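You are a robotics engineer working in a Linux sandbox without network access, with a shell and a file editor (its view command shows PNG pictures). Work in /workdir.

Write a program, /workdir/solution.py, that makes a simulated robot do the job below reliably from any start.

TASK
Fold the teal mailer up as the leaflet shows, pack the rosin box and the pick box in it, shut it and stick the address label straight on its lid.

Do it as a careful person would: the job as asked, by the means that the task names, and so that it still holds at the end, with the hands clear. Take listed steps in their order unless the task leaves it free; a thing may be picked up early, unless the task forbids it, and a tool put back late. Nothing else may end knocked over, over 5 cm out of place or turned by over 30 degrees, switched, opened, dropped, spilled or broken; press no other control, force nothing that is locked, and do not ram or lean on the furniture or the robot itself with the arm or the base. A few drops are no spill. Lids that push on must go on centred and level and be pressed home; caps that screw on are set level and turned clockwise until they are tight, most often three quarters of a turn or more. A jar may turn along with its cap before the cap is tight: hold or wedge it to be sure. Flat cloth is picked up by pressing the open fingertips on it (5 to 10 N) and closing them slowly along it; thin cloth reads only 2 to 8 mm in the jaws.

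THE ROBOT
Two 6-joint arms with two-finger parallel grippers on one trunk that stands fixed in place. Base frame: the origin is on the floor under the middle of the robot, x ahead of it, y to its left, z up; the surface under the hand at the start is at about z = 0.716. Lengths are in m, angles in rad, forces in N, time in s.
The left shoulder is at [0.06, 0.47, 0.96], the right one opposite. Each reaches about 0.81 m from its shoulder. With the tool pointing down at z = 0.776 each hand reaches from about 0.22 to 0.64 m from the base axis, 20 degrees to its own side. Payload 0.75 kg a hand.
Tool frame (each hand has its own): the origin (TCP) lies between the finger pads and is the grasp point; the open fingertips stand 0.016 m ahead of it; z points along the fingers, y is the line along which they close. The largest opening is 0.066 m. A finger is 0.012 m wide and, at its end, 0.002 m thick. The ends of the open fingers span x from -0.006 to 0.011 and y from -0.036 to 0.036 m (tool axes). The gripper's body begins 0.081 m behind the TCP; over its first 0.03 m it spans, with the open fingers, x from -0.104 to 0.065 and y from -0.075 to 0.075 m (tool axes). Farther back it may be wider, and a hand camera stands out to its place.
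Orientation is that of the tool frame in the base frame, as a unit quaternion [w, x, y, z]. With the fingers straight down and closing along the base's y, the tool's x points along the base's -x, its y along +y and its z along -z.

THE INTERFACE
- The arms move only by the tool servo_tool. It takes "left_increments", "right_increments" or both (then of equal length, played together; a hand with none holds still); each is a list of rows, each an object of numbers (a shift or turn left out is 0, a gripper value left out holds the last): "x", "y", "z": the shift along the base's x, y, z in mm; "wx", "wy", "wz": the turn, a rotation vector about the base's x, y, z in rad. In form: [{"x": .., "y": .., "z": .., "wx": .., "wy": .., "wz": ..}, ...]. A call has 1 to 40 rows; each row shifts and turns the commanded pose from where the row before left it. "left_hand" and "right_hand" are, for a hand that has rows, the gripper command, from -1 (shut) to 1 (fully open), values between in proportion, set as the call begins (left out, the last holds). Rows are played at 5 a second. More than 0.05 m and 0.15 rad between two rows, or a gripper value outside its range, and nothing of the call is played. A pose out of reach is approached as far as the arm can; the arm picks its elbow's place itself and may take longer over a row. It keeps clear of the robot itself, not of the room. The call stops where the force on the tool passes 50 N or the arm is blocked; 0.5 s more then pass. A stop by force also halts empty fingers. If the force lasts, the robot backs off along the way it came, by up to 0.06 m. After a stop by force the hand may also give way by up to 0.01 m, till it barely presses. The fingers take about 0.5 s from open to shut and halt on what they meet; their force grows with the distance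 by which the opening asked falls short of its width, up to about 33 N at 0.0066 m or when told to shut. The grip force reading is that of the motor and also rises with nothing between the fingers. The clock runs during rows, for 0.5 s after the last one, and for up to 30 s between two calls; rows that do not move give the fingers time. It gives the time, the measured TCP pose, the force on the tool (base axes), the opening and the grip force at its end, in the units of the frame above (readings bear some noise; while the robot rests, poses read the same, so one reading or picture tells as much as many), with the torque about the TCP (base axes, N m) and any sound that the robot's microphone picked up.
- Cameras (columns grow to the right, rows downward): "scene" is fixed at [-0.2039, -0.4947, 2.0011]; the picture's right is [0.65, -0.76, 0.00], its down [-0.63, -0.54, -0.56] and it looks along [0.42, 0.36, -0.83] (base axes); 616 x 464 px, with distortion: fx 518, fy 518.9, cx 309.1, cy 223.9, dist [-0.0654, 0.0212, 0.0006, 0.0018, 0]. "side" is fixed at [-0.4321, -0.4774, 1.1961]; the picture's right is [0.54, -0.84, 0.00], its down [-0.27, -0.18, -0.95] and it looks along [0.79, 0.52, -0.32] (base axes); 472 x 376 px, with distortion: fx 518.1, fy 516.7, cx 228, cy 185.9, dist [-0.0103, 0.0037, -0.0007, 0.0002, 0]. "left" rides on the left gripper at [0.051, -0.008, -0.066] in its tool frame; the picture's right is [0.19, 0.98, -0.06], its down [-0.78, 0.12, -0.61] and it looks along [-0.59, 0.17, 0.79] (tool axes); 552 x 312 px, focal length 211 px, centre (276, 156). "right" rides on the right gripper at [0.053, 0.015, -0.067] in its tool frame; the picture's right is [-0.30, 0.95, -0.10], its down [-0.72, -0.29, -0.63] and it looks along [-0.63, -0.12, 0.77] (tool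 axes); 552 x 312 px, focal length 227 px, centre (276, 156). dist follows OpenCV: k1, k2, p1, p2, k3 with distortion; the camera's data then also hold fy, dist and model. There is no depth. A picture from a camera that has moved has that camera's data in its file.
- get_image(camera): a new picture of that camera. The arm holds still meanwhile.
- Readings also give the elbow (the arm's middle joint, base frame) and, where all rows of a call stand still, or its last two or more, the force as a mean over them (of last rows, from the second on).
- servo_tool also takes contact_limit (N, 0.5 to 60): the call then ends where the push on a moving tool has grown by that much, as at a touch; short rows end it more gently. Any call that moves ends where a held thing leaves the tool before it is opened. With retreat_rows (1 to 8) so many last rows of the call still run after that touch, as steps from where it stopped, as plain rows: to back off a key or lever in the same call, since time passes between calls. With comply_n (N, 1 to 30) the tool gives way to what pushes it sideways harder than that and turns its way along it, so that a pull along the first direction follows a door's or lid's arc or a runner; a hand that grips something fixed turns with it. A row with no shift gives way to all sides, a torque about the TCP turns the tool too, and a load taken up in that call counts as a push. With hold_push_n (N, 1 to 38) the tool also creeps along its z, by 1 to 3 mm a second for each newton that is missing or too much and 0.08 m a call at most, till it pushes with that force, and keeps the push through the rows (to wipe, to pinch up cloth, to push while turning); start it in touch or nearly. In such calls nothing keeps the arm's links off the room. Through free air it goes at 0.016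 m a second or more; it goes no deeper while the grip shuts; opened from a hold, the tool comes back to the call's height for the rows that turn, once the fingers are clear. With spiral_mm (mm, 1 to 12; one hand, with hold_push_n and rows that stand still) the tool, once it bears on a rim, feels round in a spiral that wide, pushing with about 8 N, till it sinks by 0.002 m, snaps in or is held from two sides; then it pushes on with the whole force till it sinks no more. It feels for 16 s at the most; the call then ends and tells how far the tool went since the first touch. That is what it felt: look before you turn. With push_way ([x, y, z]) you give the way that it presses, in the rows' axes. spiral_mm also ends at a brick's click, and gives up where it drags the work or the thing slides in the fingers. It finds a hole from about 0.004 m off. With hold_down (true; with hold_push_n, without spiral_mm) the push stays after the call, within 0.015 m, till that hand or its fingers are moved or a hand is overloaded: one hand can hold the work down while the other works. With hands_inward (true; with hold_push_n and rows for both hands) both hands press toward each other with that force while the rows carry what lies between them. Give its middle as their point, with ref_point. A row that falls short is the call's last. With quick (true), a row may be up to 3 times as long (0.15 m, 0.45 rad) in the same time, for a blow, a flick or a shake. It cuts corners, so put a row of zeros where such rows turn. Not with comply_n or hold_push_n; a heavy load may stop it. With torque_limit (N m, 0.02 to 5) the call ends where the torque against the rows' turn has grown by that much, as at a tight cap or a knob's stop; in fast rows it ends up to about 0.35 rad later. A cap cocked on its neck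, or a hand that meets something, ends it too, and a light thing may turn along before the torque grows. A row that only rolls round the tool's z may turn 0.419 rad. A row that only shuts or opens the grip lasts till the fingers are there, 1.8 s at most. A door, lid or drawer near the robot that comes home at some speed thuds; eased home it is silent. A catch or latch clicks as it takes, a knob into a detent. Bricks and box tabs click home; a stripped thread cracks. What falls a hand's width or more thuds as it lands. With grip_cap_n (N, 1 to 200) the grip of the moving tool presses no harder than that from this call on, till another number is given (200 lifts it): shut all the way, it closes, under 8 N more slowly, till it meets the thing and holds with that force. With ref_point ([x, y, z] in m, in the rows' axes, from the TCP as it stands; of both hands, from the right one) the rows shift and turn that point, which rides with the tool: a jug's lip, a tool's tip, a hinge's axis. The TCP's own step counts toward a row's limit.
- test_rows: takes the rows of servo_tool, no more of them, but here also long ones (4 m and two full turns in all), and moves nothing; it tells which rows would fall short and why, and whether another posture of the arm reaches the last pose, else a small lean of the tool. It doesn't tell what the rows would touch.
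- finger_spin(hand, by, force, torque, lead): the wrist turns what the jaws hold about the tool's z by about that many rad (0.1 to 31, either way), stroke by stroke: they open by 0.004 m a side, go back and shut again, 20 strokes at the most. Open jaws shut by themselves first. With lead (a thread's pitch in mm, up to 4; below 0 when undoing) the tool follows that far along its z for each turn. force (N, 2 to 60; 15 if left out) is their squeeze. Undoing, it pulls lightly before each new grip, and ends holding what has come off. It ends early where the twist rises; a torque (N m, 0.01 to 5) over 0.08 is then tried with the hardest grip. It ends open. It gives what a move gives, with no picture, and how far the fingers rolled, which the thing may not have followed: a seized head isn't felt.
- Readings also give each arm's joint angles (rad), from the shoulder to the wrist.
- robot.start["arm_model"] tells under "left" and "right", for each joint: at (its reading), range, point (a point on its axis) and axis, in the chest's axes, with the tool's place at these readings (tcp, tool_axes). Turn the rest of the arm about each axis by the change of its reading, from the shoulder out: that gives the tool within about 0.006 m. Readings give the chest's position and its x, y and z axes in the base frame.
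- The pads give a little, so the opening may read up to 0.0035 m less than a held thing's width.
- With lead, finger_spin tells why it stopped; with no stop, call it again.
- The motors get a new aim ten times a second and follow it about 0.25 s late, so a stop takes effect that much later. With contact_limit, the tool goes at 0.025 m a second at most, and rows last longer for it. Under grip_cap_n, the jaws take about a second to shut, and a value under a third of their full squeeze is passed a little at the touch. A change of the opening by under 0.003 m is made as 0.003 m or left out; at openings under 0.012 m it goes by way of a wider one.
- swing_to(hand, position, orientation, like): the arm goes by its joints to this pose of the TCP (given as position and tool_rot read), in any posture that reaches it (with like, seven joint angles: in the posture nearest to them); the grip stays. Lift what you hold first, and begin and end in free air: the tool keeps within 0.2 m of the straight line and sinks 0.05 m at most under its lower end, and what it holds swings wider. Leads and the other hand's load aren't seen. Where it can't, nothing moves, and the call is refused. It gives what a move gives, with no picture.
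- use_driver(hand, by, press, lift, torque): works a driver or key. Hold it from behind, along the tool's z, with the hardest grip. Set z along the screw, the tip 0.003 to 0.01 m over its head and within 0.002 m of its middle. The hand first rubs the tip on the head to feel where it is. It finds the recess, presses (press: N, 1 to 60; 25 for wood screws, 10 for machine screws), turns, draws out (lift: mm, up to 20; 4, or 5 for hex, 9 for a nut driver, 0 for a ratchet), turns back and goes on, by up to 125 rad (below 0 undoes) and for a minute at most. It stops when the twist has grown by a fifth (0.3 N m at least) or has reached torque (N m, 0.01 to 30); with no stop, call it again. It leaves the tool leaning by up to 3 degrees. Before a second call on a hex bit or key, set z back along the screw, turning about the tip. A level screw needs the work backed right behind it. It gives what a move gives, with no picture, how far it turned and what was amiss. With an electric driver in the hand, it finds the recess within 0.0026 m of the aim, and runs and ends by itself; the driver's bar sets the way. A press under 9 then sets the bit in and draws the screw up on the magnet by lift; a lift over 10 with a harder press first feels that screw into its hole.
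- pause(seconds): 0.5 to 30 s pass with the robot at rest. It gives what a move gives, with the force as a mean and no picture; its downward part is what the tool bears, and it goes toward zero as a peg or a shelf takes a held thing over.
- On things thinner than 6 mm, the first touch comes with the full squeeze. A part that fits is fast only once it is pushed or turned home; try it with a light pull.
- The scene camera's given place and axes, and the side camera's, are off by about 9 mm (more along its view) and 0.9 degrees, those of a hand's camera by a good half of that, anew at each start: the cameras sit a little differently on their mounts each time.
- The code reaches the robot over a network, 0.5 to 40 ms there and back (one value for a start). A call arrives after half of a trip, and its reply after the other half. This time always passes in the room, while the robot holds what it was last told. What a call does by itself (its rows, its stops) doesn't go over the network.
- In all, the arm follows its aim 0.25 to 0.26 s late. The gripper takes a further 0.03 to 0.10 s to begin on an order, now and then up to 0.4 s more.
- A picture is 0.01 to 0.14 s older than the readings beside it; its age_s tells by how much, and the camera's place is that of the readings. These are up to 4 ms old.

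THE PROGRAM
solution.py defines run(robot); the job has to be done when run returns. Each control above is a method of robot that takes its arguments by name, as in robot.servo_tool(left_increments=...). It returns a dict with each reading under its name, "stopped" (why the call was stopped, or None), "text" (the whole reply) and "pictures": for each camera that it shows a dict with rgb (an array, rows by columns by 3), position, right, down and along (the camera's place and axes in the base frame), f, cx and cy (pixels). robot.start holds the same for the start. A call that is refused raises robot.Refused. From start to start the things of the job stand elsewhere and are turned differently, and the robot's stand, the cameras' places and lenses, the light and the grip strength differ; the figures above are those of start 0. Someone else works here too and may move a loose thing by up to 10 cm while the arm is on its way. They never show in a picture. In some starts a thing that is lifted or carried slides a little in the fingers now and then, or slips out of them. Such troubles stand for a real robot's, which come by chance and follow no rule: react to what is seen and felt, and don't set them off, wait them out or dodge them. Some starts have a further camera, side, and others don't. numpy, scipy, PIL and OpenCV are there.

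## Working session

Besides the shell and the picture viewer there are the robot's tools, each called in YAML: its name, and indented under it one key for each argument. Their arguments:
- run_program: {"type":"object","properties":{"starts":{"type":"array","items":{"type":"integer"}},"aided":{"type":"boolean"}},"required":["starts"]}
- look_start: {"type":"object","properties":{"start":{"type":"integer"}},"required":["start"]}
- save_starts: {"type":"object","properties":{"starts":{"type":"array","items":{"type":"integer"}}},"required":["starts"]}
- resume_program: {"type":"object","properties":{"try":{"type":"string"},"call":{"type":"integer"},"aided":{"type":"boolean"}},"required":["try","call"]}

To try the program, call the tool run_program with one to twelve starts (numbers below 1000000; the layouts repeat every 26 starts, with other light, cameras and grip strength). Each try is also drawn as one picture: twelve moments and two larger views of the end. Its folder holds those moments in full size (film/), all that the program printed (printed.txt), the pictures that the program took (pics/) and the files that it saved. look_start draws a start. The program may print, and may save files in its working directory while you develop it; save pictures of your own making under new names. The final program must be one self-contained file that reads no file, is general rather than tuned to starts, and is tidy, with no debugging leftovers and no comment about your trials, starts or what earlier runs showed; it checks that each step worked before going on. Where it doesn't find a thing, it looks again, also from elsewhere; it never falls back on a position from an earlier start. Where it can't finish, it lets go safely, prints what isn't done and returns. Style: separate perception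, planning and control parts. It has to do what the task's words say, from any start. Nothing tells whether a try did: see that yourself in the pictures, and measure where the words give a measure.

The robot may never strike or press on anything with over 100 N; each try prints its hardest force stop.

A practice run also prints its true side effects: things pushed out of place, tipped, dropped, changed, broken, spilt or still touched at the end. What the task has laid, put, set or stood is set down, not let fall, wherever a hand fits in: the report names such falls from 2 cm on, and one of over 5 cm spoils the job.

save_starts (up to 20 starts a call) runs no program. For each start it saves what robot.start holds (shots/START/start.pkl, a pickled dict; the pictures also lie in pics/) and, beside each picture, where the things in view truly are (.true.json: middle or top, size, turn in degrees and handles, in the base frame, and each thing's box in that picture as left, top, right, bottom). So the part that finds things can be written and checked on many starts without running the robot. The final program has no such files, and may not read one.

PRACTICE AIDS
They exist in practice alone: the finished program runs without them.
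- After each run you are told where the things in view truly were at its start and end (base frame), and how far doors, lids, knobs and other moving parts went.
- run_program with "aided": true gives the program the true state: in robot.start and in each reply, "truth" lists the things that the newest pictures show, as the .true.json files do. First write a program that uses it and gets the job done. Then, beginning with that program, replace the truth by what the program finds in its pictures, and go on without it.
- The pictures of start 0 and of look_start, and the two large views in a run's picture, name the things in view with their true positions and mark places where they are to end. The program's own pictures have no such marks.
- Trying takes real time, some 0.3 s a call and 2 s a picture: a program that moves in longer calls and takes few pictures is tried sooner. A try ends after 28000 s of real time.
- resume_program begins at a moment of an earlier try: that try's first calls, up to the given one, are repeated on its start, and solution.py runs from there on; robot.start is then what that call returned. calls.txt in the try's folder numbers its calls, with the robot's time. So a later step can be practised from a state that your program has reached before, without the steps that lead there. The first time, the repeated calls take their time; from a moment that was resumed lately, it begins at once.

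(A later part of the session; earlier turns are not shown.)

```bash
cd /workdir && cat src/d_control.py src/e_planning.py
```

```text
# ======================================================================================
# Control
# ======================================================================================

class Trouble(Exception):
    """A step cannot be done or did not work."""


def row(twist):
    return dict(zip(("x", "y", "z", "wx", "wy", "wz"), np.r_[twist[:3] / MM, twist[3:]].tolist()))


class Servo:
    """Learns how far one soft arm rests from its command, so that commands can lead by that much.

    Its unknowns: the error of the command as booked here (6), and each joint's friction (6) and sag (6).
    """

    STIFFNESS = np.array([100, 265, 227, 78, 37, 10.0])

    def __init__(self, arm, q):
        self.arm = arm
        self.state = np.r_[np.zeros(6), 3, 19, 10, 5, 5, 6, 0, 3.7, 1.5, 16, 3, 0] * 1e-3
        self.cov = np.diag(np.square(np.r_[np.zeros(6), 2, 6, 4, 2, 2, 2, 0.1, 0.7, 1.5, 8, 8, 20] * 1e-3))
        self.way = np.zeros(6)
        self.rebook(q)

    def rebook(self, q):
        """Guess the robot's own command anew, after it has set it by itself."""
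        self.command = self.arm.forward(q + self.lead(q, 0))
        self.state[:6] = 0
        self.cov[:6] = 0
        self.cov[:, :6] = 0
        self.cov[:6, :6] = np.diag([0.012] * 3 + [0.04] * 3) ** 2

    @staticmethod
    def loaded(weight):
        """The friction of the two big joints grows with the weight that they bear."""
        return np.r_[1, 0.4 + 0.6 * abs(weight[1]) / 7, 0.6 + 0.4 * abs(weight[2]) / 3, 1, 1, 1]

    def lead(self, q, way):
        weight = self.arm.gravity(q)
        return self.state[6:12] * self.loaded(weight) * way - self.state[12:] * weight

    def bearable(self, q, push):
        """The share of a push that, with the joints' friction on top, stays under the robot's force stop."""
        friction = np.linalg.pinv(self.arm.jacobian(q).T, 1e-2) @ (self.STIFFNESS * (self.lead(q, self.way) - self.lead(q, 0)))
        return next((share for share in (1, 0.9, 0.8, 0.7) if np.linalg.norm((share * push + friction)[:3]) < 43), 0.6)

    def learn(self, q, settled):
        """Update from where the arm came to rest in free air; settled marks joints that kept one way."""
        aim = self.arm.inverse(self.command, q)
        if aim is None:
            return
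        weight = self.arm.gravity(q)
        to_joints = np.linalg.pinv(self.arm.jacobian(aim), 1e-3)
        slopes = np.c_[-to_joints[:, :3], -to_joints[:, 3:] @ self.command.R,
                       np.diag(self.way * self.loaded(weight)), -np.diag(weight)]
        noise = np.where(settled, [0.002, 0.003, 0.004, 0.005, 0.005, 0.005], self.state[6:12] + 0.005)
        surprise = aim - q - slopes @ self.state
        self.cov += np.diag(np.square(np.r_[[0.1] * 3, [0.2] * 3, [0.15] * 6, 0, 0.03, 0.08, 0.5, 0.5, 1] * 1e-3))
        expected = slopes @ self.cov @ slopes.T
        noise = noise ** 2 * np.maximum(1, surprise ** 2 / (np.diag(expected) + noise ** 2) / 3)
        gain = self.cov @ slopes.T @ np.linalg.inv(expected + np.diag(noise))
        self.state += gain @ surprise
        self.cov -= gain @ slopes @ self.cov
        self.command = self.command.nudged(np.r_[self.state[:3], self.command.R @ self.state[3:6]])
        self.state[:6] = 0


class Arms:
    """Moves the fingertips along paths given in the world's frame."""

    def __init__(self, robot, world):
        self.robot, self.world = robot, world
        self.reading = robot.start
        self.servos = {hand: Servo(world.arms[hand], world.joints[hand]) for hand in HANDS}
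        self.push = {hand: np.zeros(6) for hand in HANDS}
        self.heard = ""

    def look(self, camera):
        view = View(camera, self.robot.get_image(camera=camera)["pictures"][camera])
        self.world.place(view)
        return view

    def _call(self, **arguments):
        self.reading = self.robot.servo_tool(**arguments)
        self.world.follow(self.reading)
        self.heard += self.reading["text"]
        return not self.reading["stopped"] and "out of reach" not in self.reading["text"]

    def force(self, hand):
        return np.linalg.norm(self.reading[hand + "_contact_force"])

    def _take_over(self, moving, overloaded):
        """After a stop both commands are the measured poses: book that, and restore an idle hand's."""
        wanted = {hand: servo.command for hand, servo in self.servos.items()}
        for hand in HANDS if self.reading["stopped"] else moving:
            self.servos[hand].rebook(self.world.joints[hand])
        for hand, servo in self.servos.items():
            if hand not in moving and self.reading["stopped"]:
                owed = servo.command.twist_to(wanted[hand]) * (0.7 if hand == overloaded else 1)
                servo.command = servo.command.nudged(owed)
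                if not self._call(**{hand + "_increments": [row(owed / 4)] * 4}):
                    self._take_over(HANDS, None)

    def joint_path(self, hand, tips, seed=None):
        """True joint angles for each fingertip pose, or None if one is out of reach."""
        arm, to_base, from_tip = self.world.arms[hand], self.world.base(hand).inverse(), TIP.inverse()
        path = [self.world.true_joints(hand) if seed is None else seed]
        for tip in tips:
            path.append(arm.inverse(to_base * tip * from_tip, path[-1]))
            if path[-1] is None:
                return None
        return np.array(path) if arm.slack(np.array(path[1:])) > -0.02 else None

    def swing(self, hand, goal):
        """Poses along the straight line to the goal, turned as the joints would turn them."""
        arm, base, start = self.world.arms[hand], self.world.base(hand), self.world.tip(hand)
        first = self.world.true_joints(hand)
        last = arm.posture(base.inverse() * goal * TIP.inverse(), first)
        if last is None:
            raise Trouble(f"the {hand} hand cannot reach where it has to go")
        return [Pose(start.p + share * (goal.p - start.p), base.R @ arm.forward(first + share * (last - first)).R)
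                for share in (0.25, 0.5, 0.75, 1)]

    def _rows(self, hand, tips, pushes):
        """Rows that lead the soft joints so that the fingertips follow the poses and give the pushes."""
        world, servo, arm = self.world, self.servos[hand], self.world.arms[hand]
        path = self.joint_path(hand, tips)
        if path is None:
            raise Trouble(f"the {hand} hand cannot reach where it has to go")
        rows, travel = [], world.travel[hand]
        for before, true, push in zip(path, path[1:], pushes):
            to_joints = (arm.jacobian(true, (arm.forward(true) * TIP).p) / servo.STIFFNESS).T
            load, more_load = to_joints @ push, to_joints @ (push - self.push[hand])
            servo.way = np.clip(servo.way + (true - before + more_load) / 0.0015, -1, 1)
            travel = np.clip(travel + (true - before) / 0.0015, -1, 1)
            q = true - world.joint_error(hand, true, travel)
            aim = q + servo.lead(q, servo.way) + load * servo.bearable(q, push)
            command = arm.forward(np.clip(aim, *(arm.limits + [0.01, -0.01]).T))
            step = servo.command.twist_to(command)
            step /= max(1, np.linalg.norm(step[:3]) / 0.049, np.linalg.norm(step[3:]) / 0.148)
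            servo.command, self.push[hand] = servo.command.nudged(step), push
            rows.append(row(step))
        last = np.diff(path[-6:], axis=0)
        return rows, np.all(last * servo.way > -1e-4, axis=0) & (np.abs(last.sum(axis=0)) > 0.006)

    def move(self, paths, speed=0.12, push=None, grip=None, free=False, carrying=False, **options):
        """Take each hand through its list of fingertip poses, the lists in step with each other.

        push: the force and torque that a hand is to exert (one for the path, or one for each pose);
        grip: its opening; free: nothing is touched, so the servo may learn from the move;
        carrying: it matters if something slips from the fingers.
        """
        paths = {hand: [path] if isinstance(path, Pose) else list(path) for hand, path in paths.items()}
        count = max(map(len, paths.values()))
        corners, forces = {}, {}
        for hand, path in paths.items():
            corners[hand] = [self.world.tip(hand)] + path + path[-1:] * (count - len(path))
            wanted = np.broadcast_to((push or {}).get(hand, np.zeros(6)), (count, 6))
            forces[hand] = np.vstack([self.push[hand], wanted])
        tips, pushes = {hand: [] for hand in paths}, {hand: [] for hand in paths}
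        for i in range(count):
            twists = {hand: corners[hand][i].twist_to(corners[hand][i + 1]) for hand in paths}
            steps = int(max(max(np.linalg.norm(t[:3]) / (0.2 * speed), np.linalg.norm(t[3:]) / 0.11)
                            for t in twists.values())) + 1
            shares = list(np.arange(1, steps + 1) / steps)
            if i == count - 1:
                shares[-1:] = [1 - 0.4 / steps, 1 - 0.1 / steps, 1]
            for hand in paths:
                tips[hand] += [corners[hand][i].nudged(twists[hand] * s) for s in shares]
                pushes[hand] += [forces[hand][i] * (1 - s) + forces[hand][i + 1] * s for s in shares]
        options.update({hand + "_hand": float(np.clip(2 * width / FULL_OPENING - 1, -1, 1))
                        for hand, width in (grip or {}).items()})
        done, total = 0, len(next(iter(tips.values())))
        if any(self.joint_path(hand, tips[hand]) is None for hand in paths):
            raise Trouble("a hand cannot reach where it has to go")
        while done < total:
            plans = {hand: self._rows(hand, tips[hand][done:done + 40], pushes[hand][done:done + 40]) for hand in paths}
            if self._call(**{hand + "_increments": rows for hand, (rows, _) in plans.items()}, **options):
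                done += 40
                continue
            stop = re.search(r"stopped in row (\d+) \((\w+) hand\)", self.reading["text"])
            harmless = stop and (stop[2] not in paths or "held thing left" in self.reading["text"] and not carrying)
            self._take_over(paths, stop and stop[2])
            if not harmless:
                raise Trouble("a move was cut short")
            done, free = done + int(stop[1]), False
        if free:
            for hand, (_, settled) in plans.items():
                self.servos[hand].learn(self.world.joints[hand], settled)

    def reach(self, paths, within=1.5 * MM, **options):
        """A move through free air, corrected until the fingertips are where they should be."""
        self.move(paths, free=True, **options)
        goals = {hand: path[-1] for hand, path in paths.items()}
        for _ in range(3):
            off = {hand: [goal] for hand, goal in goals.items()
                   if np.linalg.norm(goal.p - self.world.tip(hand).p) > within}
            if off:
                self.move(off, speed=0.06, free=True)

    def grip(self, hand, width, **options):
        self._call(**{hand + "_increments": [{"x": 0.0}] * 3,
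                      hand + "_hand": float(np.clip(2 * width / FULL_OPENING - 1, -1, 1))}, **options)
        return self.world.opening[hand]


# ======================================================================================
# Planning
# ======================================================================================

SIDE = {"left": -1, "right": 1}
OTHER = {"left": "right", "right": "left"}


class Place:
    """A fingertip pose in the mailer's frame, written for the right hand (mm, degrees).

    The left hand takes the mirror image. Upright, the fingers close along y, with the camera
    outward; twist turns the camera toward the front; then the hand leans outward by out and
    toward the front by fore, and swings round toward the front by swing. The point lies aside of the fingers' middle along their closing
    line: +33 is the far finger's tip when fully open. There the hand presses down, inward and
    toward the front with so many newtons.
    """

    def __init__(self, x, y, z, out=0.0, fore=0.0, twist=0.0, aside=0.0, swing=0.0, press=0.0, inward=0.0, forward=0.0):
        self.values = dict(x=x, y=y, z=z, out=out, fore=fore, twist=twist, aside=aside, swing=swing,
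                           press=press, inward=inward, forward=forward)

    def but(self, **changes):
        return Place(**{**self.values, **changes})

    def moved(self, **changes):
        return self.but(**{key: self.values[key] + change for key, change in changes.items()})

    def pose(self, hand):
        x, y, z, out, fore, twist, aside, swing, *_ = self.values.values()
        turn = rotation(-EZ * swing * DEG) @ rotation(EX * fore * DEG) @ rotation(EY * out * DEG) @ rotation(-EZ * twist * DEG)
        mirror = np.array([SIDE[hand], 1, 1])
        camera, fingers = mirror * turn[:, 0], -mirror * turn[:, 2]
        return Pose(mirror * ([x, y, z] - aside * turn[:, 1]) * MM, np.c_[camera, cross(fingers, camera), fingers])

    def wrench(self, hand):
        """Force, and torque about the middle of the fingertips."""
        force = -np.array([SIDE[hand] * self.values["inward"], self.values["forward"], self.values["press"]])
        return np.array([force, cross(self.but(aside=0).pose(hand).p - self.pose(hand).p, force)])


def polar(radius, degrees):
    return radius * np.array([np.cos(degrees * DEG), np.sin(degrees * DEG)])


class Sweep:
    """The room that hands and card take up during some work, in the frame of the thing worked on."""

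    def __init__(self, tracks, card=(), cell=12 * MM):
        """tracks: for each hand, its fingertip poses with the opening at each; card: further points."""
        self.tools, points = {}, [np.reshape(card, (-1, 3))]
        for hand, track in tracks.items():
            self.tools[hand] = [pose * TIP.inverse() for pose, _ in track]
            for (before, _), (pose, opening) in zip(track[:1] + track, track):
                twist, hull = pose.twist_to(before), hand_hull(opening)
                steps = int(np.linalg.norm(twist[:3]) / 0.02 + np.linalg.norm(twist[3:]) / 0.2) + 1
                points += [pose.nudged(twist * step / steps)(hull) for step in range(steps)]
        points = np.vstack(points)
        points = points[points[:, 2].argsort()]
        self.points = points[np.unique(np.round(points[:, :2] / cell), axis=0, return_index=True)[1]]

    @staticmethod
    def of(hand, places, opening):
        return Sweep({hand: [(place.pose(hand), opening * MM) for place in places]}, cell=4 * MM)


class Obstacle:
    """An upright block on the table; its front may lean back."""

    def __init__(self, pose, size, slant=0.0):
        self.to_own, self.size, self.slant = pose.inverse(), size, slant

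    def distance(self, points):
        x, y, z = np.moveaxis(self.to_own(points), -1, 0)
        width, depth, height = self.size
        front = z * np.sin(self.slant) - (y + depth / 2) * np.cos(self.slant)
        gaps = np.array([np.abs(x) - width / 2, np.maximum(y - depth / 2, front), z - height])
        return np.linalg.norm(np.maximum(gaps, 0), axis=0) + np.minimum(gaps.max(axis=0), 0)


class Room:
    """Judges where work can be done."""

    def __init__(self, world, things):
        self.world = world
        shapes = {"stand": (STAND, STAND_SLANT), "feeder": (FEEDER,), **{name: (size,) for name, size in BOXES.items()}}
        self.obstacles = {name: Obstacle(pose, *shapes[name]) for name, pose in things.items() if name in shapes}
        self.obstacles["robot's deck"] = Obstacle(Pose(), (2 * 0.176, 1.3, 0.830))
        for hand, arm in world.arms.items():
            self.obstacles[f"{hand} arm's foot"] = Obstacle(Pose(arm.points[0] * EY), (2 * 0.156, 0.19, 0.905))
        if "feeder" in things:
            self.obstacles["label"] = Obstacle(things["feeder"] * LABEL_ON_FEEDER, (*LABEL, 0))
        if "wall" in things:
            self.obstacles["wall"] = Obstacle(things["wall"] * Pose(EY / 2), (3, 1, 1))

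    def margins(self, sweep, frames, without=()):
        """With the sweep in each of the frames: the room to spare to each obstacle and to each arm's limits."""
        origins, turns = np.array([frame.p for frame in frames])[:, None], np.array([frame.R for frame in frames])
        points = origins + sweep.points @ turns.transpose(0, 2, 1)
        margins = {name: obstacle.distance(points).min(axis=1) for name, obstacle in self.obstacles.items() if name not in without}
        for hand, tools in sweep.tools.items():
            positions = origins + np.array([tool.p for tool in tools]) @ turns.transpose(0, 2, 1)
            margins[hand] = 0.1 * self.world.arms[hand].ease(positions, turns[:, None] @ [tool.R for tool in tools]).min(axis=1)
        return margins

    def margin(self, sweep, frames, without=()):
        return np.min(list(self.margins(sweep, frames, without).values()), axis=0)


def way_between(start, goal):
    return [start.toward(goal, share) for share in np.linspace(0, 1, 7)]


def plan_stations(room, sweeps):
    """Where the mailer should lie for each of the coming steps (None: where it is), and which hand does it.

    sweeps: for each step, its sweep for each hand that may do it. Tight places are weighed against more sliding.
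    """
    here = room.world.mailer
    stations = [here] + [Pose([x, y, here.p[2]]).turned(yaw * DEG) for x in np.arange(0.31, 0.42, 0.015)
                         for y in np.arange(-0.12, 0.125, 0.02) for yaw in range(-114, -65, 8)]
    spots = np.array([np.r_[station.p[:2], 0.25 * station.yaw] for station in stations])
    sliding = 1 + 5 * np.linalg.norm(spots - spots[:, None], axis=2) - np.eye(len(stations))
    awkward = 8 * np.sum((spots - [0.375, 0, -np.pi / 8]) ** 2, axis=1)
    cost, choices = 0, []
    for options in sweeps[::-1]:
        margins = np.array([room.margin(sweep, stations, BOXES) for sweep in options.values()])
        total = sliding + cost + awkward + (np.maximum(16 * MM - margins.max(axis=0), 0) / (9 * MM)) ** 2
        cost = total.min(axis=1)
        choices.insert(0, (total.argmin(axis=1), np.array(list(options))[margins.argmax(axis=0)]))
    plan, at = [], 0
    for best_next, best_hand in choices:
        plan.append((None if best_next[at] == at else stations[best_next[at]], str(best_hand[best_next[at]])))
        at = best_next[at]
    return plan


def plan_slide(room, goal):
    """The stations by which the mailer slides to the goal clear of the other things."""
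    here, card = room.world.mailer, Sweep({}, card_points(room.world.creases))
    if room.margin(card, way_between(here, goal)[1:], BOXES).min() > 8 * MM:
        return [goal]

    def worth(via):
        frames = way_between(here, via)[1:] + way_between(via, goal)
        return min(room.margin(card, frames, BOXES).min(), 12 * MM) - 0.03 * np.linalg.norm(via.p - (here.p + goal.p) / 2)

    shifts = np.linspace(-0.06, 0.06, 5)
    return [max((Pose((here.p + goal.p) / 2 + [x, y, 0], here.toward(goal, share).R)
                 for x in shifts for y in shifts for share in (0.5, 0.1, 0.9)), key=worth), goal]


def roomiest(room, options, opening, frames, without=()):
    """Of the options (hand, places), the first with room enough in all the frames, else the least tight."""
    return max(options, key=lambda option: min(room.margin(Sweep.of(*option, opening), frames, without).min(), 10 * MM))


BOX_GRIP = Place(0, 0, 7, fore=10, twist=-90)
BOX_LIFT = 32


def plan_box_grip(room, name, pose, hands=HANDS):
    """The room to spare, the hand and the way round in which a box is best taken."""
    frames = [pose.turned(turn * DEG) for turn in ((0, 180, 90, 270) if BOXES[name][0] == BOXES[name][1] else (0, 180))]
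    options = []
    for hand in hands:
        margins = room.margin(Sweep.of(hand, [BOX_GRIP, BOX_GRIP.moved(z=120)], BOXES[name][0] / MM + 18), frames, [name])
        options += [(min(margin, 20 * MM), hand, frame) for margin, frame in zip(margins, frames)]
    return max(options, key=lambda option: option[0])


def work_area(world, plan, sweeps):
    """Points low over the table that the mailer or a hand will pass."""
    here, card, points = world.mailer, Sweep({}, card_points(world.creases)).points, []
    for (station, hand), options in zip(plan, sweeps):
        if station:
            points += [frame(card) for frame in way_between(here, station)]
        here = station or here
        points.append(here(options[hand].points))
    points = np.vstack(points)
    return cKDTree(points[points[:, 2] < world.table + 35 * MM, :2])


def plan_parking(room, bench, busy, name, hand, start):
    """The nearest spot of bare table outside the work area to which the hand can carry a box."""
    bare = (bench.bare > 0) | (np.linalg.norm(bench.chart.points - start.p, axis=2) < 0.06)
    spots = bench.chart.points[::4, ::4][cv2.blur(bare.astype(np.float32), (25, 25))[::4, ::4] > 0.97]
    spots = spots[(busy.query(spots[:, :2])[0] > 0.085) & (np.linalg.norm(spots - start.p, axis=1) < 0.45)]
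    frames = [Pose(spot, start.R).turned(turn * DEG) for spot in spots for turn in (0, -40, 40, -80, 80)]
    if not frames:
        return None
    margins = room.margin(Sweep.of(hand, [BOX_GRIP, BOX_GRIP.moved(z=120)], 66), frames, [name])
    margins = np.minimum(margins, room.margin(Sweep({}, rectangle(BOXES[name], 0.015)), frames, [name]))
    costs = [np.linalg.norm(start.twist_to(frame) * [1, 1, 1, 0, 0, 0.1]) for frame in frames] - 30 * np.minimum(margins, 20 * MM)

    def carrying_room(frame):
        track = [(each * BOX_GRIP.moved(z=BOX_LIFT).pose(hand), FULL_OPENING) for each in way_between(start, frame)[1:]]
        return min(room.margin(Sweep({hand: track}), [Pose()], BOXES)[0], 8 * MM)

    return max((frames[index] for index in costs.argsort()[:40]), key=carrying_room)


LABEL_GRIP = Place(18, -35, 0, out=70, twist=90, swing=18)
LABEL_APPROACH = (LABEL_GRIP.moved(x=43, y=-14, z=45), LABEL_GRIP.moved(x=27, y=-9, z=3), LABEL_GRIP)


def turned_feeder(feeder, angle):
    """Where the feeder gets to if it is turned by a push on the rear end of its side."""
    return feeder * Pose.about(-62 * MM * EY, EZ, angle)


def plan_feeder_turn(room, feeder, hand):
    """The least angle by which to turn the feeder, so that the hand gets at the label."""
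    angles = SIDE[hand] * np.array([0, *range(10, 100, 5)]) * DEG
    margins = room.margin(Sweep.of(hand, LABEL_APPROACH, 20), [turned_feeder(feeder, angle) * LABEL_ON_FEEDER for angle in angles],
                          ("feeder", "label"))
    return angles[np.minimum(margins + 12 * MM * (angles == 0), 28 * MM).argmax()]
```

```bash
cd /workdir && sed -n 400,620p src/c_perception.py; cat dev/common.py dev/b.sh dev/x.sh dev/sum.sh
```

```text
            trials.append(((0.95 if guess else 1) * good - sought / 3 + 4000 * teal, self.state, self.cov))
        _, self.state, self.cov = max(trials, key=lambda trial: trial[0])
        votes = self.cover(self.place_all(views))
        return votes[votes > 0].sum() > 0.7 * np.abs(votes).sum()


class Chart:
    """A grid of cells in the x-y plane of a pose, onto which pictures are laid."""

    def __init__(self, pose, reach, cell):
        self.cell = cell
        self.xs, self.ys = (np.arange(-round(r / cell), round(r / cell) + 1) * cell for r in reach)
        self.points = pose(np.stack(np.meshgrid(self.xs, self.ys, 0), axis=-1)[:, :, 0])

    @staticmethod
    def level(height):
        return Chart(Pose([0.45, 0, height]), (0.5, 0.76), 4 * MM)

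    def lay(self, view, image):
        return view.sample(image.astype(np.float32), view.project(self.points)) * view.shows(self.points)

    def match(self, layers, yaws):
        """The best score and pose of a pattern; each layer pairs evidence with weighted outlines."""
        half = int(max(np.abs(outline).max() for _, parts in layers for outline, _ in parts) * 1.42 / self.cell)
        best = (-np.inf, None)
        for yaw in yaws:
            scores = 1
            for evidence, parts in layers:
                shape = np.zeros((2 * half + 1,) * 2, np.float32)
                for outline, weight in parts:
                    corners = (outline @ rotation(EZ * yaw).T)[:, :2] / self.cell + half
                    cv2.fillConvexPoly(shape, np.round(corners * 16).astype(np.int32), weight, shift=4)
                fits = cv2.filter2D(evidence.astype(np.float32), -1, shape / shape[shape > 0].sum(), borderType=cv2.BORDER_CONSTANT)
                scores *= np.maximum(fits, 0) ** (1 / len(layers))
            _, score, _, (column, line) = cv2.minMaxLoc(scores)
            if score > best[0]:
                best = score, Pose(self.points[line, column], rotation(EZ * yaw))
        return best


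def locate_blank(world, views):
    """A score and the rough pose of the flat blank: its shape matched to the teal seen on the table."""
    chart = Chart.level(world.table + CARD)
    evidence = sum(chart.lay(view, view.teal_votes) for view in views)
    return chart.match([(evidence, [(panel.outline, 1) for panel in PANELS.values()])], np.arange(-180, 180, 3) * DEG)


def fit_rectangle(views, guess, size, play, reach, turns):
    """The level rectangle near the guess whose sides show best in the pictures.

    Its size may differ by the share play. Gives its pose, its size and how plain its weakest side is.
    """
    best = (-np.inf,)
    for turn in turns:
        frame = guess.turned(turn)
        chart = Chart(frame, np.array(size[:2]) / 2 + reach, 1 * MM)
        edges = np.zeros((2, *chart.points.shape[:2]))
        for view in views:
            colours = np.array([chart.lay(view, channel) for channel in np.moveaxis(np.sqrt(view.rgb), 2, 0)])
            steps = np.linalg.norm(np.gradient(colours, axis=(2, 1)), axis=1) * view.shows(chart.points, 8)
            edges = edges + np.clip(steps - steps[::-1], 0, 1) ** 0.5 / len(views)
        found = []
        for axis, (places, others) in enumerate(((chart.xs, chart.ys), (chart.ys, chart.xs))):
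            profile = np.compress(np.abs(others) < 0.45 * size[1 - axis], edges[axis], axis).mean(axis=axis)
            pairs = np.sqrt(profile * profile[:, None]) * (np.abs((places - places[:, None]) / size[axis] - 1) <= play)
            pairs *= np.exp(-((places + places[:, None]) / 0.045) ** 2)
            sides = list(np.unravel_index(pairs.argmax(), pairs.shape))
            found.append((pairs.max(), places[sides].mean(), np.ptp(places[sides]), profile[sides].min()))
        scores, middle, sides, plain = np.array(found).T
        if scores.sum() > best[0]:
            best = scores.sum(), frame * Pose([*middle, 0]), sides, plain.min()
    return best[1:]


def trace_rectangle(views, guess, size, play):
    """fit_rectangle from coarse to fine."""
    guess, sides, _ = fit_rectangle(views, guess, size, play, 16 * MM, np.arange(-21, 22, 3) * DEG)
    return fit_rectangle(views, guess, sides, 0.06, 4 * MM, np.arange(-3, 3.1, 0.5) * DEG)


class Bench:
    """What lies on the table besides the mailer, told by how it differs from the table's colour."""

    def __init__(self, world, views):
        """The views show the flat blank; the table's colour in each camera is taken from around it."""
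        self.world = world
        self.things = {}    # poses of the middles of their footprints
        self.chart, self.bare = Chart.level(world.table), None
        ring = world.mailer(EDGES[1] + 20 * MM * EDGES[3])
        samples = {}
        for view in views:
            column, line = view.project(ring[view.shows(ring)]).astype(int).T
            samples.setdefault(view.camera, []).extend(view.chroma[line, column][view.teal_votes[line, column] < 0])
        self.wood = {camera: np.median(found, axis=0) for camera, found in samples.items() if len(found) > 20}

    def tint(self, view):
        """Each pixel's colour along the table's (1 = the same) and across it."""
        wood = self.wood[view.camera]
        return view.chroma @ wood / (wood @ wood), view.chroma @ [wood[1], -wood[0]] / (wood @ wood)

    def share(self, views, height, test):
        """For each cell at this height above the table: the share of the pictures in which it passes the test."""
        chart = Chart.level(self.world.table + height)
        passed, seen = 0, 0.5
        for view in views:
            if view.camera in self.wood:
                passes = test(view)
                passed, seen = passed + chart.lay(view, passes), seen + chart.lay(view, passes | (view.brightness > 75))
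        return passed / seen

    def is_bare(self, view):
        along, across = self.tint(view)
        return (np.abs(along - 1.15) < 0.55) & (np.abs(across) < 0.25) & (view.brightness > 60) | (view.teal_votes > 0)

    def is_white(self, view):
        return (self.tint(view)[0] < 0.6) & (view.rgb.min(axis=2) > 120) & (view.tealness < 0.08)

    def is_red(self, view):
        redder, yellower = np.moveaxis(view.chroma - self.wood[view.camera], 2, 0)
        return (redder > 0.25) & (redder > yellower + 0.3) & (view.brightness > 50)

    def is_yellow(self, view):
        redder, yellower = np.moveaxis(view.chroma - self.wood[view.camera], 2, 0)
        return (yellower - 1.5 * redder > 0.25) & (yellower > -0.1) & (view.brightness > 70) & (view.tealness < 0)

    def map_table(self, views):
        self.bare = np.clip(4 * (self.share(views, 0, self.is_bare) - 0.4), -1, 1)

    def note(self, name, found, least):
        score, pose = found
        if score > least:
            self.things[name] = pose
        return score > least

    def find_stand(self):
        rim = rectangle(STAND, 0.03) * [1, 0.7, 1] - [0, 0.3 * (STAND[1] / 2 + 0.03), 0]
        return self.note("stand", self.chart.match([(-self.bare, [(rim, -3), (rectangle(STAND), 1)])],
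                                                   np.arange(-130, -49, 2) * DEG), 0.7)

    def find_wall(self):
        bare = np.where(self.chart.points[..., 0] < 0.55, 1, self.bare)
        if "stand" in self.things:
            bare[np.all(np.abs(self.things["stand"].inverse()(self.chart.points)) < np.array(STAND) / 2 + 0.02, axis=2)] = 1
        strip = rectangle((0.7, 0.08))
        return self.note("wall", self.chart.match([(-bare, [(strip + 0.04 * EY, 1), (strip - 0.04 * EY, -1)])],
                                                  np.arange(-120, -59, 3) * DEG), 1.3)

    def find_feeder(self, views):
        white = self.share(views, FEEDER[2], self.is_white)
        return self.note("feeder", self.chart.match(
            [(-self.bare, [(rectangle(FEEDER, 0.025), -1), (rectangle(FEEDER), 1)]),
             (white, [(rectangle(FEEDER, 0.04), -0.15), (LABEL_ON_FEEDER(rectangle(LABEL)), 1)])],
            np.arange(-180, 180, 4) * DEG), 0.5)

    def match_box(self, name, views):
        """A box shows coloured ends with a white band between them, and table or card around it."""
        size = BOXES[name]
        top, band = rectangle(size), rectangle(size) * [1, 0.38, 1]
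        ring, rim = rectangle(size, 0.03), (rectangle(size, 0.006), 0)
        colour, white, bare = (self.share(views, size[2], test)
                               for test in (self.is_red if name == "rosin box" else self.is_yellow, self.is_white, self.is_bare))
        return self.chart.match([(colour, [(ring, -0.2), rim, (top, 1), (band, 0)]), (white, [(ring, -0.2), rim, (band, 1)]),
                                 (bare, [(ring, 1), rim])], np.arange(0, 180, 10) * DEG)

    def find_box(self, name, views):
        groups = [views] + [[view] for view in views if view.camera in HANDS]
        return self.note(name, max((self.match_box(name, group) for group in groups), key=lambda found: found[0]), 0.25)

    def follow_box(self, name, views):
        """Notice if views that were not aimed at a box plainly show that it has been shifted."""
        score, pose = self.match_box(name, views)
        if name in self.things and 25 * MM < np.linalg.norm(pose.p - self.things[name].p) < 120 * MM:
            self.note(name, (score, pose), 0.35)

    def trace_box(self, name, view):
        """Sharpen a box's pose from a close view. Returns whether it is there."""
        lift = BOXES[name][2] * EZ
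        top, _, plain = trace_rectangle([view], self.things[name].shifted(lift), BOXES[name], 0.13)
        return self.note(name, (plain, top.shifted(-lift)), 0.3)

    def packed(self, name):
        """Whether the box lies between the mailer's walls, clear of where the lid's flaps go."""
        if name not in self.things or self.world.creases["front"] < 45 * DEG:
            return False
        corners = (self.world.mailer.inverse() * self.things[name])(rectangle(BOXES[name]))
        return bool(np.all(np.abs(corners[:, :2]) < [78 * MM, 52 * MM]))

    def trace_feeder(self, view):
        top, _, plain = trace_rectangle([view], self.things["feeder"].shifted(FEEDER[2] * EZ), FEEDER, 0.08)
        return self.note("feeder", (plain, top.shifted(-FEEDER[2] * EZ)), 0.15)

    def shows_label(self, view, pose):
        return Chart(pose, np.array(LABEL) / 2, 2 * MM).lay(view, self.is_white(view)).mean() > 0.15

    def trace_label(self, views):
        """Sharpen the feeder's pose, height included, from close views of the label on it."""
        guess = self.things["feeder"] * LABEL_ON_FEEDER
        chart = Chart(Pose(guess.p), (0.16, 0.16), 2 * MM)
        white = np.mean([chart.lay(view, self.is_white(view)) for view in views], axis=0)
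        score, found = chart.match([(white, [(rectangle(LABEL, 0.015), -0.7), (rectangle(LABEL), 1)])],
                                   guess.yaw + np.arange(-45, 46, 3) * DEG)
        if not self.note("feeder", (score, found * LABEL_ON_FEEDER.inverse()), 0.4):
            found = guess
        fits = [trace_rectangle([view], found, LABEL, 0.08) for view in views]
        weight = 0.05 * np.outer(EZ, EZ)
        pull = weight @ guess.p
        for view, (pose, _, _) in zip(views, fits):
            sight = unit(pose.p - view.pose.p)
            across = np.eye(3) - np.outer(sight, sight)
            weight, pull = weight + across, pull + across @ pose.p
        label = Pose(np.linalg.solve(weight, pull), fits[0][0].toward(fits[-1][0], 0.5).R)
        return self.note("feeder", (min(plain for _, _, plain in fits), label * LABEL_ON_FEEDER.inverse()), 0.55)


def sync(w,spread=1): w.assume_creases({n:SPY.T['teal mailer '+t]['now'] for n,t in TN.items() if 'teal mailer '+t in SPY.T},spread)
def now(n): return SPY.T['teal mailer '+TN[n]]['now']
def pp(p): return f"{iv(p.p[:2]*1e3)}/{p.yaw/DEG:.0f}" if p else '-'
def traced(cls,name,show=None):
    f=getattr(cls,name)
    def g(self,*a,**k):
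        if not isinstance(self,Rehearsal): SPY.p('#',SPY.n,name,*[pp(x) if isinstance(x,Pose) else x for x in (*a,*k.values()) if isinstance(x,(str,Pose))]); autock(self.arms)
        return f(self,*a,**k)
    g.__name__=name; setattr(cls,name,g)
def steps(j,last=99):
    while j.agenda() and j.done<last: j.do_next_step()
def begin(robot,quick=True):
    global plan_stations
    for n in 'raise_back_wall fold_back_wall fold_front_wall fold_ears fold_side pinch square_front lock_side fold_tuck fold_wing shut_lid'.split(): traced(Folding,n)
    for n in 'drag carry take_box put_box pack lay_label press_label turn_feeder present_label return_feeder'.split(): traced(Handling,n)
    for n in 'look_around recover'.split(): traced(Job,n)
    ps,note,init=plan_stations,Bench.note,Trouble.__init__
    def plan_stations(*a):
        r=ps(*a)
        if r[0][0]: SPY.p('  plan',*[h[0].upper()+(pp(s) if s else '') for s,h in r])
        return r
    def _note(self,name,found,least):
        t=SPY.T.get({'feeder':'address label'}.get(name,name)); p=found[1]*LABEL_ON_FEEDER if name=='feeder' else found[1]
        if least!=.35 or found[0]>.28 and t and np.linalg.norm((p.p-t['centre'])[:2])>.015: SPY.p('  note',name,f'{found[0]:.2f}',pp(p),*([f"err {iv((p.p-t['centre'])*1e3)}/{wrap(p.yaw/DEG-t['yaw'],90):.0f}"] if t else []))
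        return note(self,name,found,least)
    survey=Hands.survey
    def _survey(self,*h,**k):
        r=survey(self,*h,**k)
        if 'teal mailer' in SPY.T:
            bad={n:now(n) for n,t in TN.items() if 'teal mailer '+t in SPY.T and abs(now(n)-self.angle(n))>(25 if n[-3:] in('ear','top','ner') else 8)}
            if bad: SPY.p('  WRONG',*[f'{SHORT[n]} {self.angle(n):.0f} is {v:.0f}' for n,v in bad.items()])
        else: SPY.p('  est',pp(self.world.mailer),*[f'{SHORT[n]}={self.angle(n):.0f}' for n in TN if abs(self.angle(n))>3])
        return r
    def _init(self,*a):
        init(self,*a); SPY.p('TROUBLE',SPY.n,*a,'<',*[f.name for f in traceback.extract_stack()[::-1] if f.name not in 'g _init check move _move go fly settle reach'.split()][:2])
    Bench.note,Hands.survey,Trouble.__init__=_note,_survey,_init
    j=restore() if 'STATE' in globals() else Job(robot)
    SPY.job=j; SPY.world=j.world; return j
def ft(j,h):
    w=j.world; t=w.mailer.inverse()*w.tip(h); o=w.opening[h]/2; SPY.p('   tips',(t([[0,-o,0],[0,o,0]])*1e3).round(1).tolist(),'ff',j.arms.reading[h+'_finger_force'])
#!/bin/bash
# b.sh "python statements using j" [run dir, call] : build solution.py for the robot
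cd /workdir; (cat src/*.py dev/devlib.py dev/common.py; echo "def main(robot):"; echo "    j=begin(robot); $1") > solution.py
if [ -n "$3" ]; then python3 -c "
import pickle;c=pickle.load(open('$2/ck.pkl','rb'))
assert $3 in c,sorted(c)
print('\nSTATE=%r'%c[$3])" >> solution.py; elif [ -n "$2" ]; then echo "STATE='$(tail -1 $2)'" >> solution.py; fi; python3 -m py_compile solution.py
#!/bin/bash
# x.sh run call : experiment X(j) of /tmp/x.py from a checkpoint
cd /workdir; dev/b.sh "X(j)" runs/$1 $2; cat /tmp/x.py >> solution.py
#!/bin/bash
# sum.sh [run number] : troubles and end state of each try of a batch
cd /workdir; R=${1:-$(ls runs | tail -1 | cut -c1-3)}
for d in runs/${R}_*; do echo "== $d $(grep -c '^# [0-9]* \(drag\|carry\)' $d/log.txt) slides; last $(grep '^#' $d/log.txt | tail -1)"; grep -E "TROUBLE|WRONG|EXC|passed its limit|blocked|out of reach" $d/log.txt | grep -v "swing tour\|inspect recover" | sed 's/|.*stopped in/ stopped in/; s/(the readings.*//' | cut -c1-140 | head -${HEAD:-8}; done
```

```bash
cd /workdir && cat dev/devlib.py; cat dev/l.sh dev/c.py; grep -n '^#' runs/063_start23/log.txt | head -30
```

```text
# ---------------------------------------------------------------- development only
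import pickle, base64, zlib, traceback, time
np.set_printoptions(linewidth=200, suppress=True)
TN={'front':'front wall','back':'back wall','lid':'lid','tuck':'tuck flap'}
for _s in HANDS: TN.update({f'{_s} front ear':f'{_s} front ear',f'{_s} back ear':f'{_s} back ear',f'{_s} outer':f'{_s} outer wall',f'{_s} top':f'{_s} wall top',f'{_s} inner':f'{_s} inner wall',f'{_s} wing':f'{_s} lid wing'})
SHORT={n:''.join(w[0] for w in n.split()).upper() if ' ' in n else n for n in TN}
iv=lambda v:','.join(str(int(round(x))) for x in v)
class Spy:
    def __init__(s,robot):
        s.robot=robot; s.start=robot.start; s.Refused=robot.Refused; s.n=0; s.f=open('log.txt','w'); s.T={}; s.world=None; s.pics=[]; s.take(robot.start); s.goal={}; s.old=[]; s.wid={}
    def p(s,*a): print(*a,file=s.f,flush=True)
    def take(s,r):
        for t in r.get('truth') or []: s.T[t['name']]=t
        s.fresh={t['name'] for t in r.get('truth') or []}
    def state(s):
        m=s.T.get('teal mailer')
        if not m: return ''
        return ' '.join(f"{SHORT[n]}={s.T['teal mailer '+t]['now']:.0f}"+('' if 'teal mailer '+t in s.fresh else '?') for n,t in TN.items() if abs(s.T.get('teal mailer '+t,{}).get('now',0))>0.6)+f" M{','.join(str(round(v*1e3)) for v in m['centre'])}/{m['yaw']:.0f}"+(f"/tilt{m['tilt']}" if m['tilt'] else '')+('' if 'teal mailer' in s.fresh else '?')+''.join(f" {k[0].upper()}{iv(np.array(t['centre'])*1e3)}/{t['yaw']:.0f}"+(f"/t{t['tilt']:.0f}" if t.get('tilt') else '') for k,t in s.T.items() if k in('rosin box','pick box','address label'))
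    def servo_tool(s,**kw):
        r=s.robot.servo_tool(**kw); s.n+=1; s.take(r); s.last=kw; s.r=r
        return r
    def after(s):
        r=s.r; w=s.world; o=f'{s.n} '
        for h in HANDS:
            if h+'_increments' in s.last:
                t=w.mailer.inverse()*w.tip(h); o+=f"{h[0].upper()} {iv(t.p*1e3)} "
                e=w.mailer.R.T@(w.tip(h).p-s.goal[h].p)*1e3 if h in s.goal else np.zeros(3); F=w.mailer.R.T@r[h+'_contact_force']
                o+=(f"e{iv(e)} " if np.linalg.norm(e)>2 else '')+(f"F{iv(F)} " if np.linalg.norm(F)>15 else '')+(f"w{r[h+'_width']*1e3:.1f} " if abs(r[h+'_width']-s.wid.get(h,9))>4e-4 else ''); s.wid[h]=r[h+'_width']
        ex=[l for l in r['text'].split('\n') if not l.startswith(('left_','right_','t:','chest','stops so')) and 'allow' not in l]
        st=s.state().split(); old=getattr(s,'old',[]); s.old=st; s.p(' '.join(o.split()).replace('[ ','[').replace(' ]',']').replace('. ',' ').replace('.]',']'),'|',*[v for v in st if v.rstrip('?') not in [o.rstrip('?') for o in old]],*[e[:130] for e in ex if len(e)>2])
    def get_image(s,camera):
        r=s.robot.get_image(camera=camera); s.n+=1; s.take(r); s.lastpic=r['pictures'][camera]
        if s.world is not None: s.pics.append(dict(n=s.n,camera=camera,data={**r['pictures'][camera],'rgb':cv2.imencode('.png',r['pictures'][camera]['rgb'])[1]},world=pickle.dumps(freeze(s.world)),truth=dict(s.T)))
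        return r
    def __getattr__(s,k):
        def f(**kw):
            r=getattr(s.robot,k)(**kw); s.n+=1; s.take(r); s.p(s.n,k,[l for l in r['text'].split('\n') if not l.startswith(('left_','right_','t:','chest'))]); return r
        return f
def freeze(o):
    if isinstance(o,Spy): return ('@spy',)
    if type(o).__name__ in globals() and isinstance(globals()[type(o).__name__],type) and hasattr(o,'__dict__'): return ('@',type(o).__name__,id(o),{k:freeze(v) for k,v in o.__dict__.items()})
    if isinstance(o,dict): return {k:freeze(v) for k,v in o.items() if k not in('pictures',)}
    if type(o) in(list,tuple): return type(o)(freeze(v) for v in o)
    return o
def thaw(o,spy=None,memo=None):
    memo={} if memo is None else memo
    if isinstance(o,tuple) and len(o) and isinstance(o[0],str) and o[0]=='@spy': return spy
    if isinstance(o,tuple) and len(o) and isinstance(o[0],str) and o[0]=='@':
        if o[2] not in memo:
            c=globals()[o[1]]; x=memo[o[2]]=c.__new__(c); x.__dict__.update({k:thaw(v,spy,memo) for k,v in o[3].items()})
        return memo[o[2]]
    if isinstance(o,dict): return {k:thaw(v,spy,memo) for k,v in o.items()}
    if type(o) in(list,tuple): return type(o)(thaw(v,spy,memo) for v in o)
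    return o
def overlay(world,view,raw=None):
    im=np.ascontiguousarray((view.rgb if raw is None else raw)[:,:,::-1]).astype('u1'); im=cv2.resize(im,None,fx=2,fy=2,interpolation=cv2.INTER_CUBIC); world.place(view)
    poses=panel_poses(world.mailer,world.creases)
    for n,pn in PANELS.items():
        P=poses[n](pn.outline)
        for a,b in zip(P,np.roll(P,-1,0)):
            Q=a+np.linspace(0,1,max(2,int(np.linalg.norm(b-a)/0.004)))[:,None]*(b-a)
            for u in view.project(Q[view.shows(Q,0)]): cv2.circle(im,tuple((u*2+.5).round().astype(int).tolist()),1,(255,255,255),-1)
    if hasattr(view,'matches'):
        for u,n,o,f in zip(*view.matches[:4]): cv2.circle(im,tuple(((u+n*o*f)*2+.5).round().astype(int).tolist()),2,(0,255,0) if f and abs(o)<1.2 else (0,0,255),-1)
    return im[::-1,::-1] if view.camera in HANDS else im
def instrument(spy):
    call,move,see,find=Arms._call,Arms.move,World.see_mailer,World.find_mailer; seen=[]
    def _call(self,**kw):
        r=call(self,**kw); spy.world=self.world; spy.after(); return r
    def _move(self,paths,*a,**kw):
        autock(self)
        spy.goal={h:p if isinstance(p,Pose) else list(p)[-1] for h,p in paths.items()}; return move(self,paths,*a,**kw)
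    def tell(self,*a):
        m=spy.T.get('teal mailer'); tr=lambda n:spy.T.get('teal mailer '+TN[n],{}).get('now',0)
        spy.p('  see',*a,*([f"err {iv((self.mailer.p-m['centre'])[:2]*1e3)}/{self.mailer.yaw/DEG-m['yaw']:.1f}",*[f'{SHORT[n]}{v/DEG-tr(n):+.0f}' for n,v in self.creases.items() if abs(v/DEG-tr(n))>(12 if n[-3:] in('ear','top','ner') else 4)]] if m else [pp(self.mailer)]))
    def _see(self,view,*a,**kw):
        r=see(self,view,*a,**kw)
        if seen: seen.append(r)
        elif view.camera in HANDS: tell(self,view.camera[:2],f'{r[0]}/{r[1]}')
        return r
    def _find(self,views,guesses):
        seen[:]=[0]; r=find(self,views,guesses); t=np.reshape(seen[1:],(-1,len(views),2)).sum(1); seen[:]=[]; tell(self,*[f'{a}/{b}' for a,b in t]); return r
    World.find_mailer=_find
    jp=Arms.joint_path
    def _jp(self,hand,*a,**kw):
        q=jp(self,hand,*a,**kw)
        if q is not None and (q[:,4].min()<.25 or self.world.arms[hand].slack(q)<.06): spy.p('   tight',hand,'j5',q[:,4].min().round(2),'slack',self.world.arms[hand].slack(q).round(2))
        return q
    Arms.joint_path=_jp; grip=Arms.grip
    def _grip(self,*a,**kw): autock(self); return grip(self,*a,**kw)
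    Arms._call,Arms.move,World.see_mailer,Arms.grip=_call,_move,_see,_grip
def checkpoint(name,obj):
    open(f'ck_{name}.txt','w').write(f'{SPY.n}\n'+base64.b64encode(zlib.compress(pickle.dumps((SPY.n,SPY.T,freeze(obj))))).decode()); SPY.p('CHECKPOINT',name,SPY.n)
CK={}
def autock(a):
    SPY.a=a; CK[SPY.n]=base64.b64encode(zlib.compress(pickle.dumps((SPY.n,SPY.T,freeze(getattr(SPY,'job',None) if 'job' in SPY.__dict__ else a))),1)).decode()
def restore():
    SPY.n,T,o=pickle.loads(zlib.decompress(base64.b64decode(STATE))); SPY.T={**T,**SPY.T}; return thaw(o,SPY)
def snap(*cams):
    for c in cams:
        im=SPY.get_image(camera=c)['pictures'][c]['rgb'][:,:,::-1]; cv2.imwrite(f's{SPY.n:03d}_{c}.jpg',im[::-1,::-1] if c in HANDS else im,[1,95])
    SPY.p(SPY.n,'snap',*cams,'|',SPY.state())
def run(robot):
    global SPY
    SPY=Spy(robot); instrument(SPY)
    try: main(SPY)
    except Exception as e:
        tb=traceback.extract_tb(e.__traceback__)[2:]; SPY.p('EXC',repr(e),'>'.join(t.name for t in tb)); SPY.p('  ',*[t.line[:150] for t in tb if t.name not in('go','fly','_move','move','_rows','settle','reach')][-1:])
        t=e.__traceback__
        while t.tb_next: t=t.tb_next
        q=t.tb_frame.f_locals.get('path')
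        if isinstance(q,np.ndarray): SPY.p('  q',q.min(0).round(2),q.max(0).round(2))
    finally:
        pickle.dump(SPY.pics,open('pics.pkl','wb'))
        if 'a' in SPY.__dict__: autock(SPY.a)
        pickle.dump(CK,open('ck.pkl','wb'))
#!/bin/bash
# l.sh dir first last : log lines of these calls
D=$1; [ -d "$D" ] || D=/workdir/runs/$1
awk -v a=$2 -v b=$3 '{ if ($1 ~ /^[0-9]+$/) n=$1; else if ($1=="#") n=$2; if (n>=a && n<=b) print }' $D/log.txt | grep -v "pause \[''\]\|pause \[\]" | sed 's/(the readings are from.*//' | cut -c1-${CUT:-170}
import re,sys,os
d=sys.argv[2] if len(sys.argv)>2 else 'runs/'+sorted(os.listdir('/workdir/runs'))[-1]
for l in open(f'{d}/log.txt'):
    if l.startswith(('#','TROU','EXC','>')): print('\n'+l.strip()[:100],end=': '); continue
    m=re.match(r'(\d+) ',l)
    if not m: continue
    new=re.findall(rf'\b((?:{sys.argv[1]})=?-?\d[-\d,/t]*)',l)
    if new or 'heard' in l or 'stopped' in l: print(m[1],*(['snap'] if 'snap' in l else []),*new,*re.findall(r'heard.*|stopped.{0,60}',l),end='; ')
print()
39:# 41 look_around
54:# 57 take_box left pick box
66:# 68 put_box left 558,344/27
72:# 73 take_box left rosin box
84:# 84 put_box left 414,376/63
90:# 89 drag 400,40/-98
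100:# 100 drag 400,40/-98
109:# 111 raise_back_wall left
110:# 111 pinch left fore
137:# 144 fold_back_wall right
152:# 163 fold_front_wall right
153:# 163 pinch right fore
181:# 196 fold_ears left
206:# 224 fold_ears right
231:# 252 drag 400,20/-90
240:# 263 fold_side left
241:# 263 pinch left out
266:# 291 square_front left
270:# 294 lock_side left
288:# 310 recover
295:# 318 look_around
312:# 340 fold_side left
319:# 347 square_front left
323:# 350 lock_side left
341:# 366 recover
348:# 374 look_around
364:# 396 fold_side left
370:# 403 square_front left
374:# 406 lock_side left
392:# 422 recover
```

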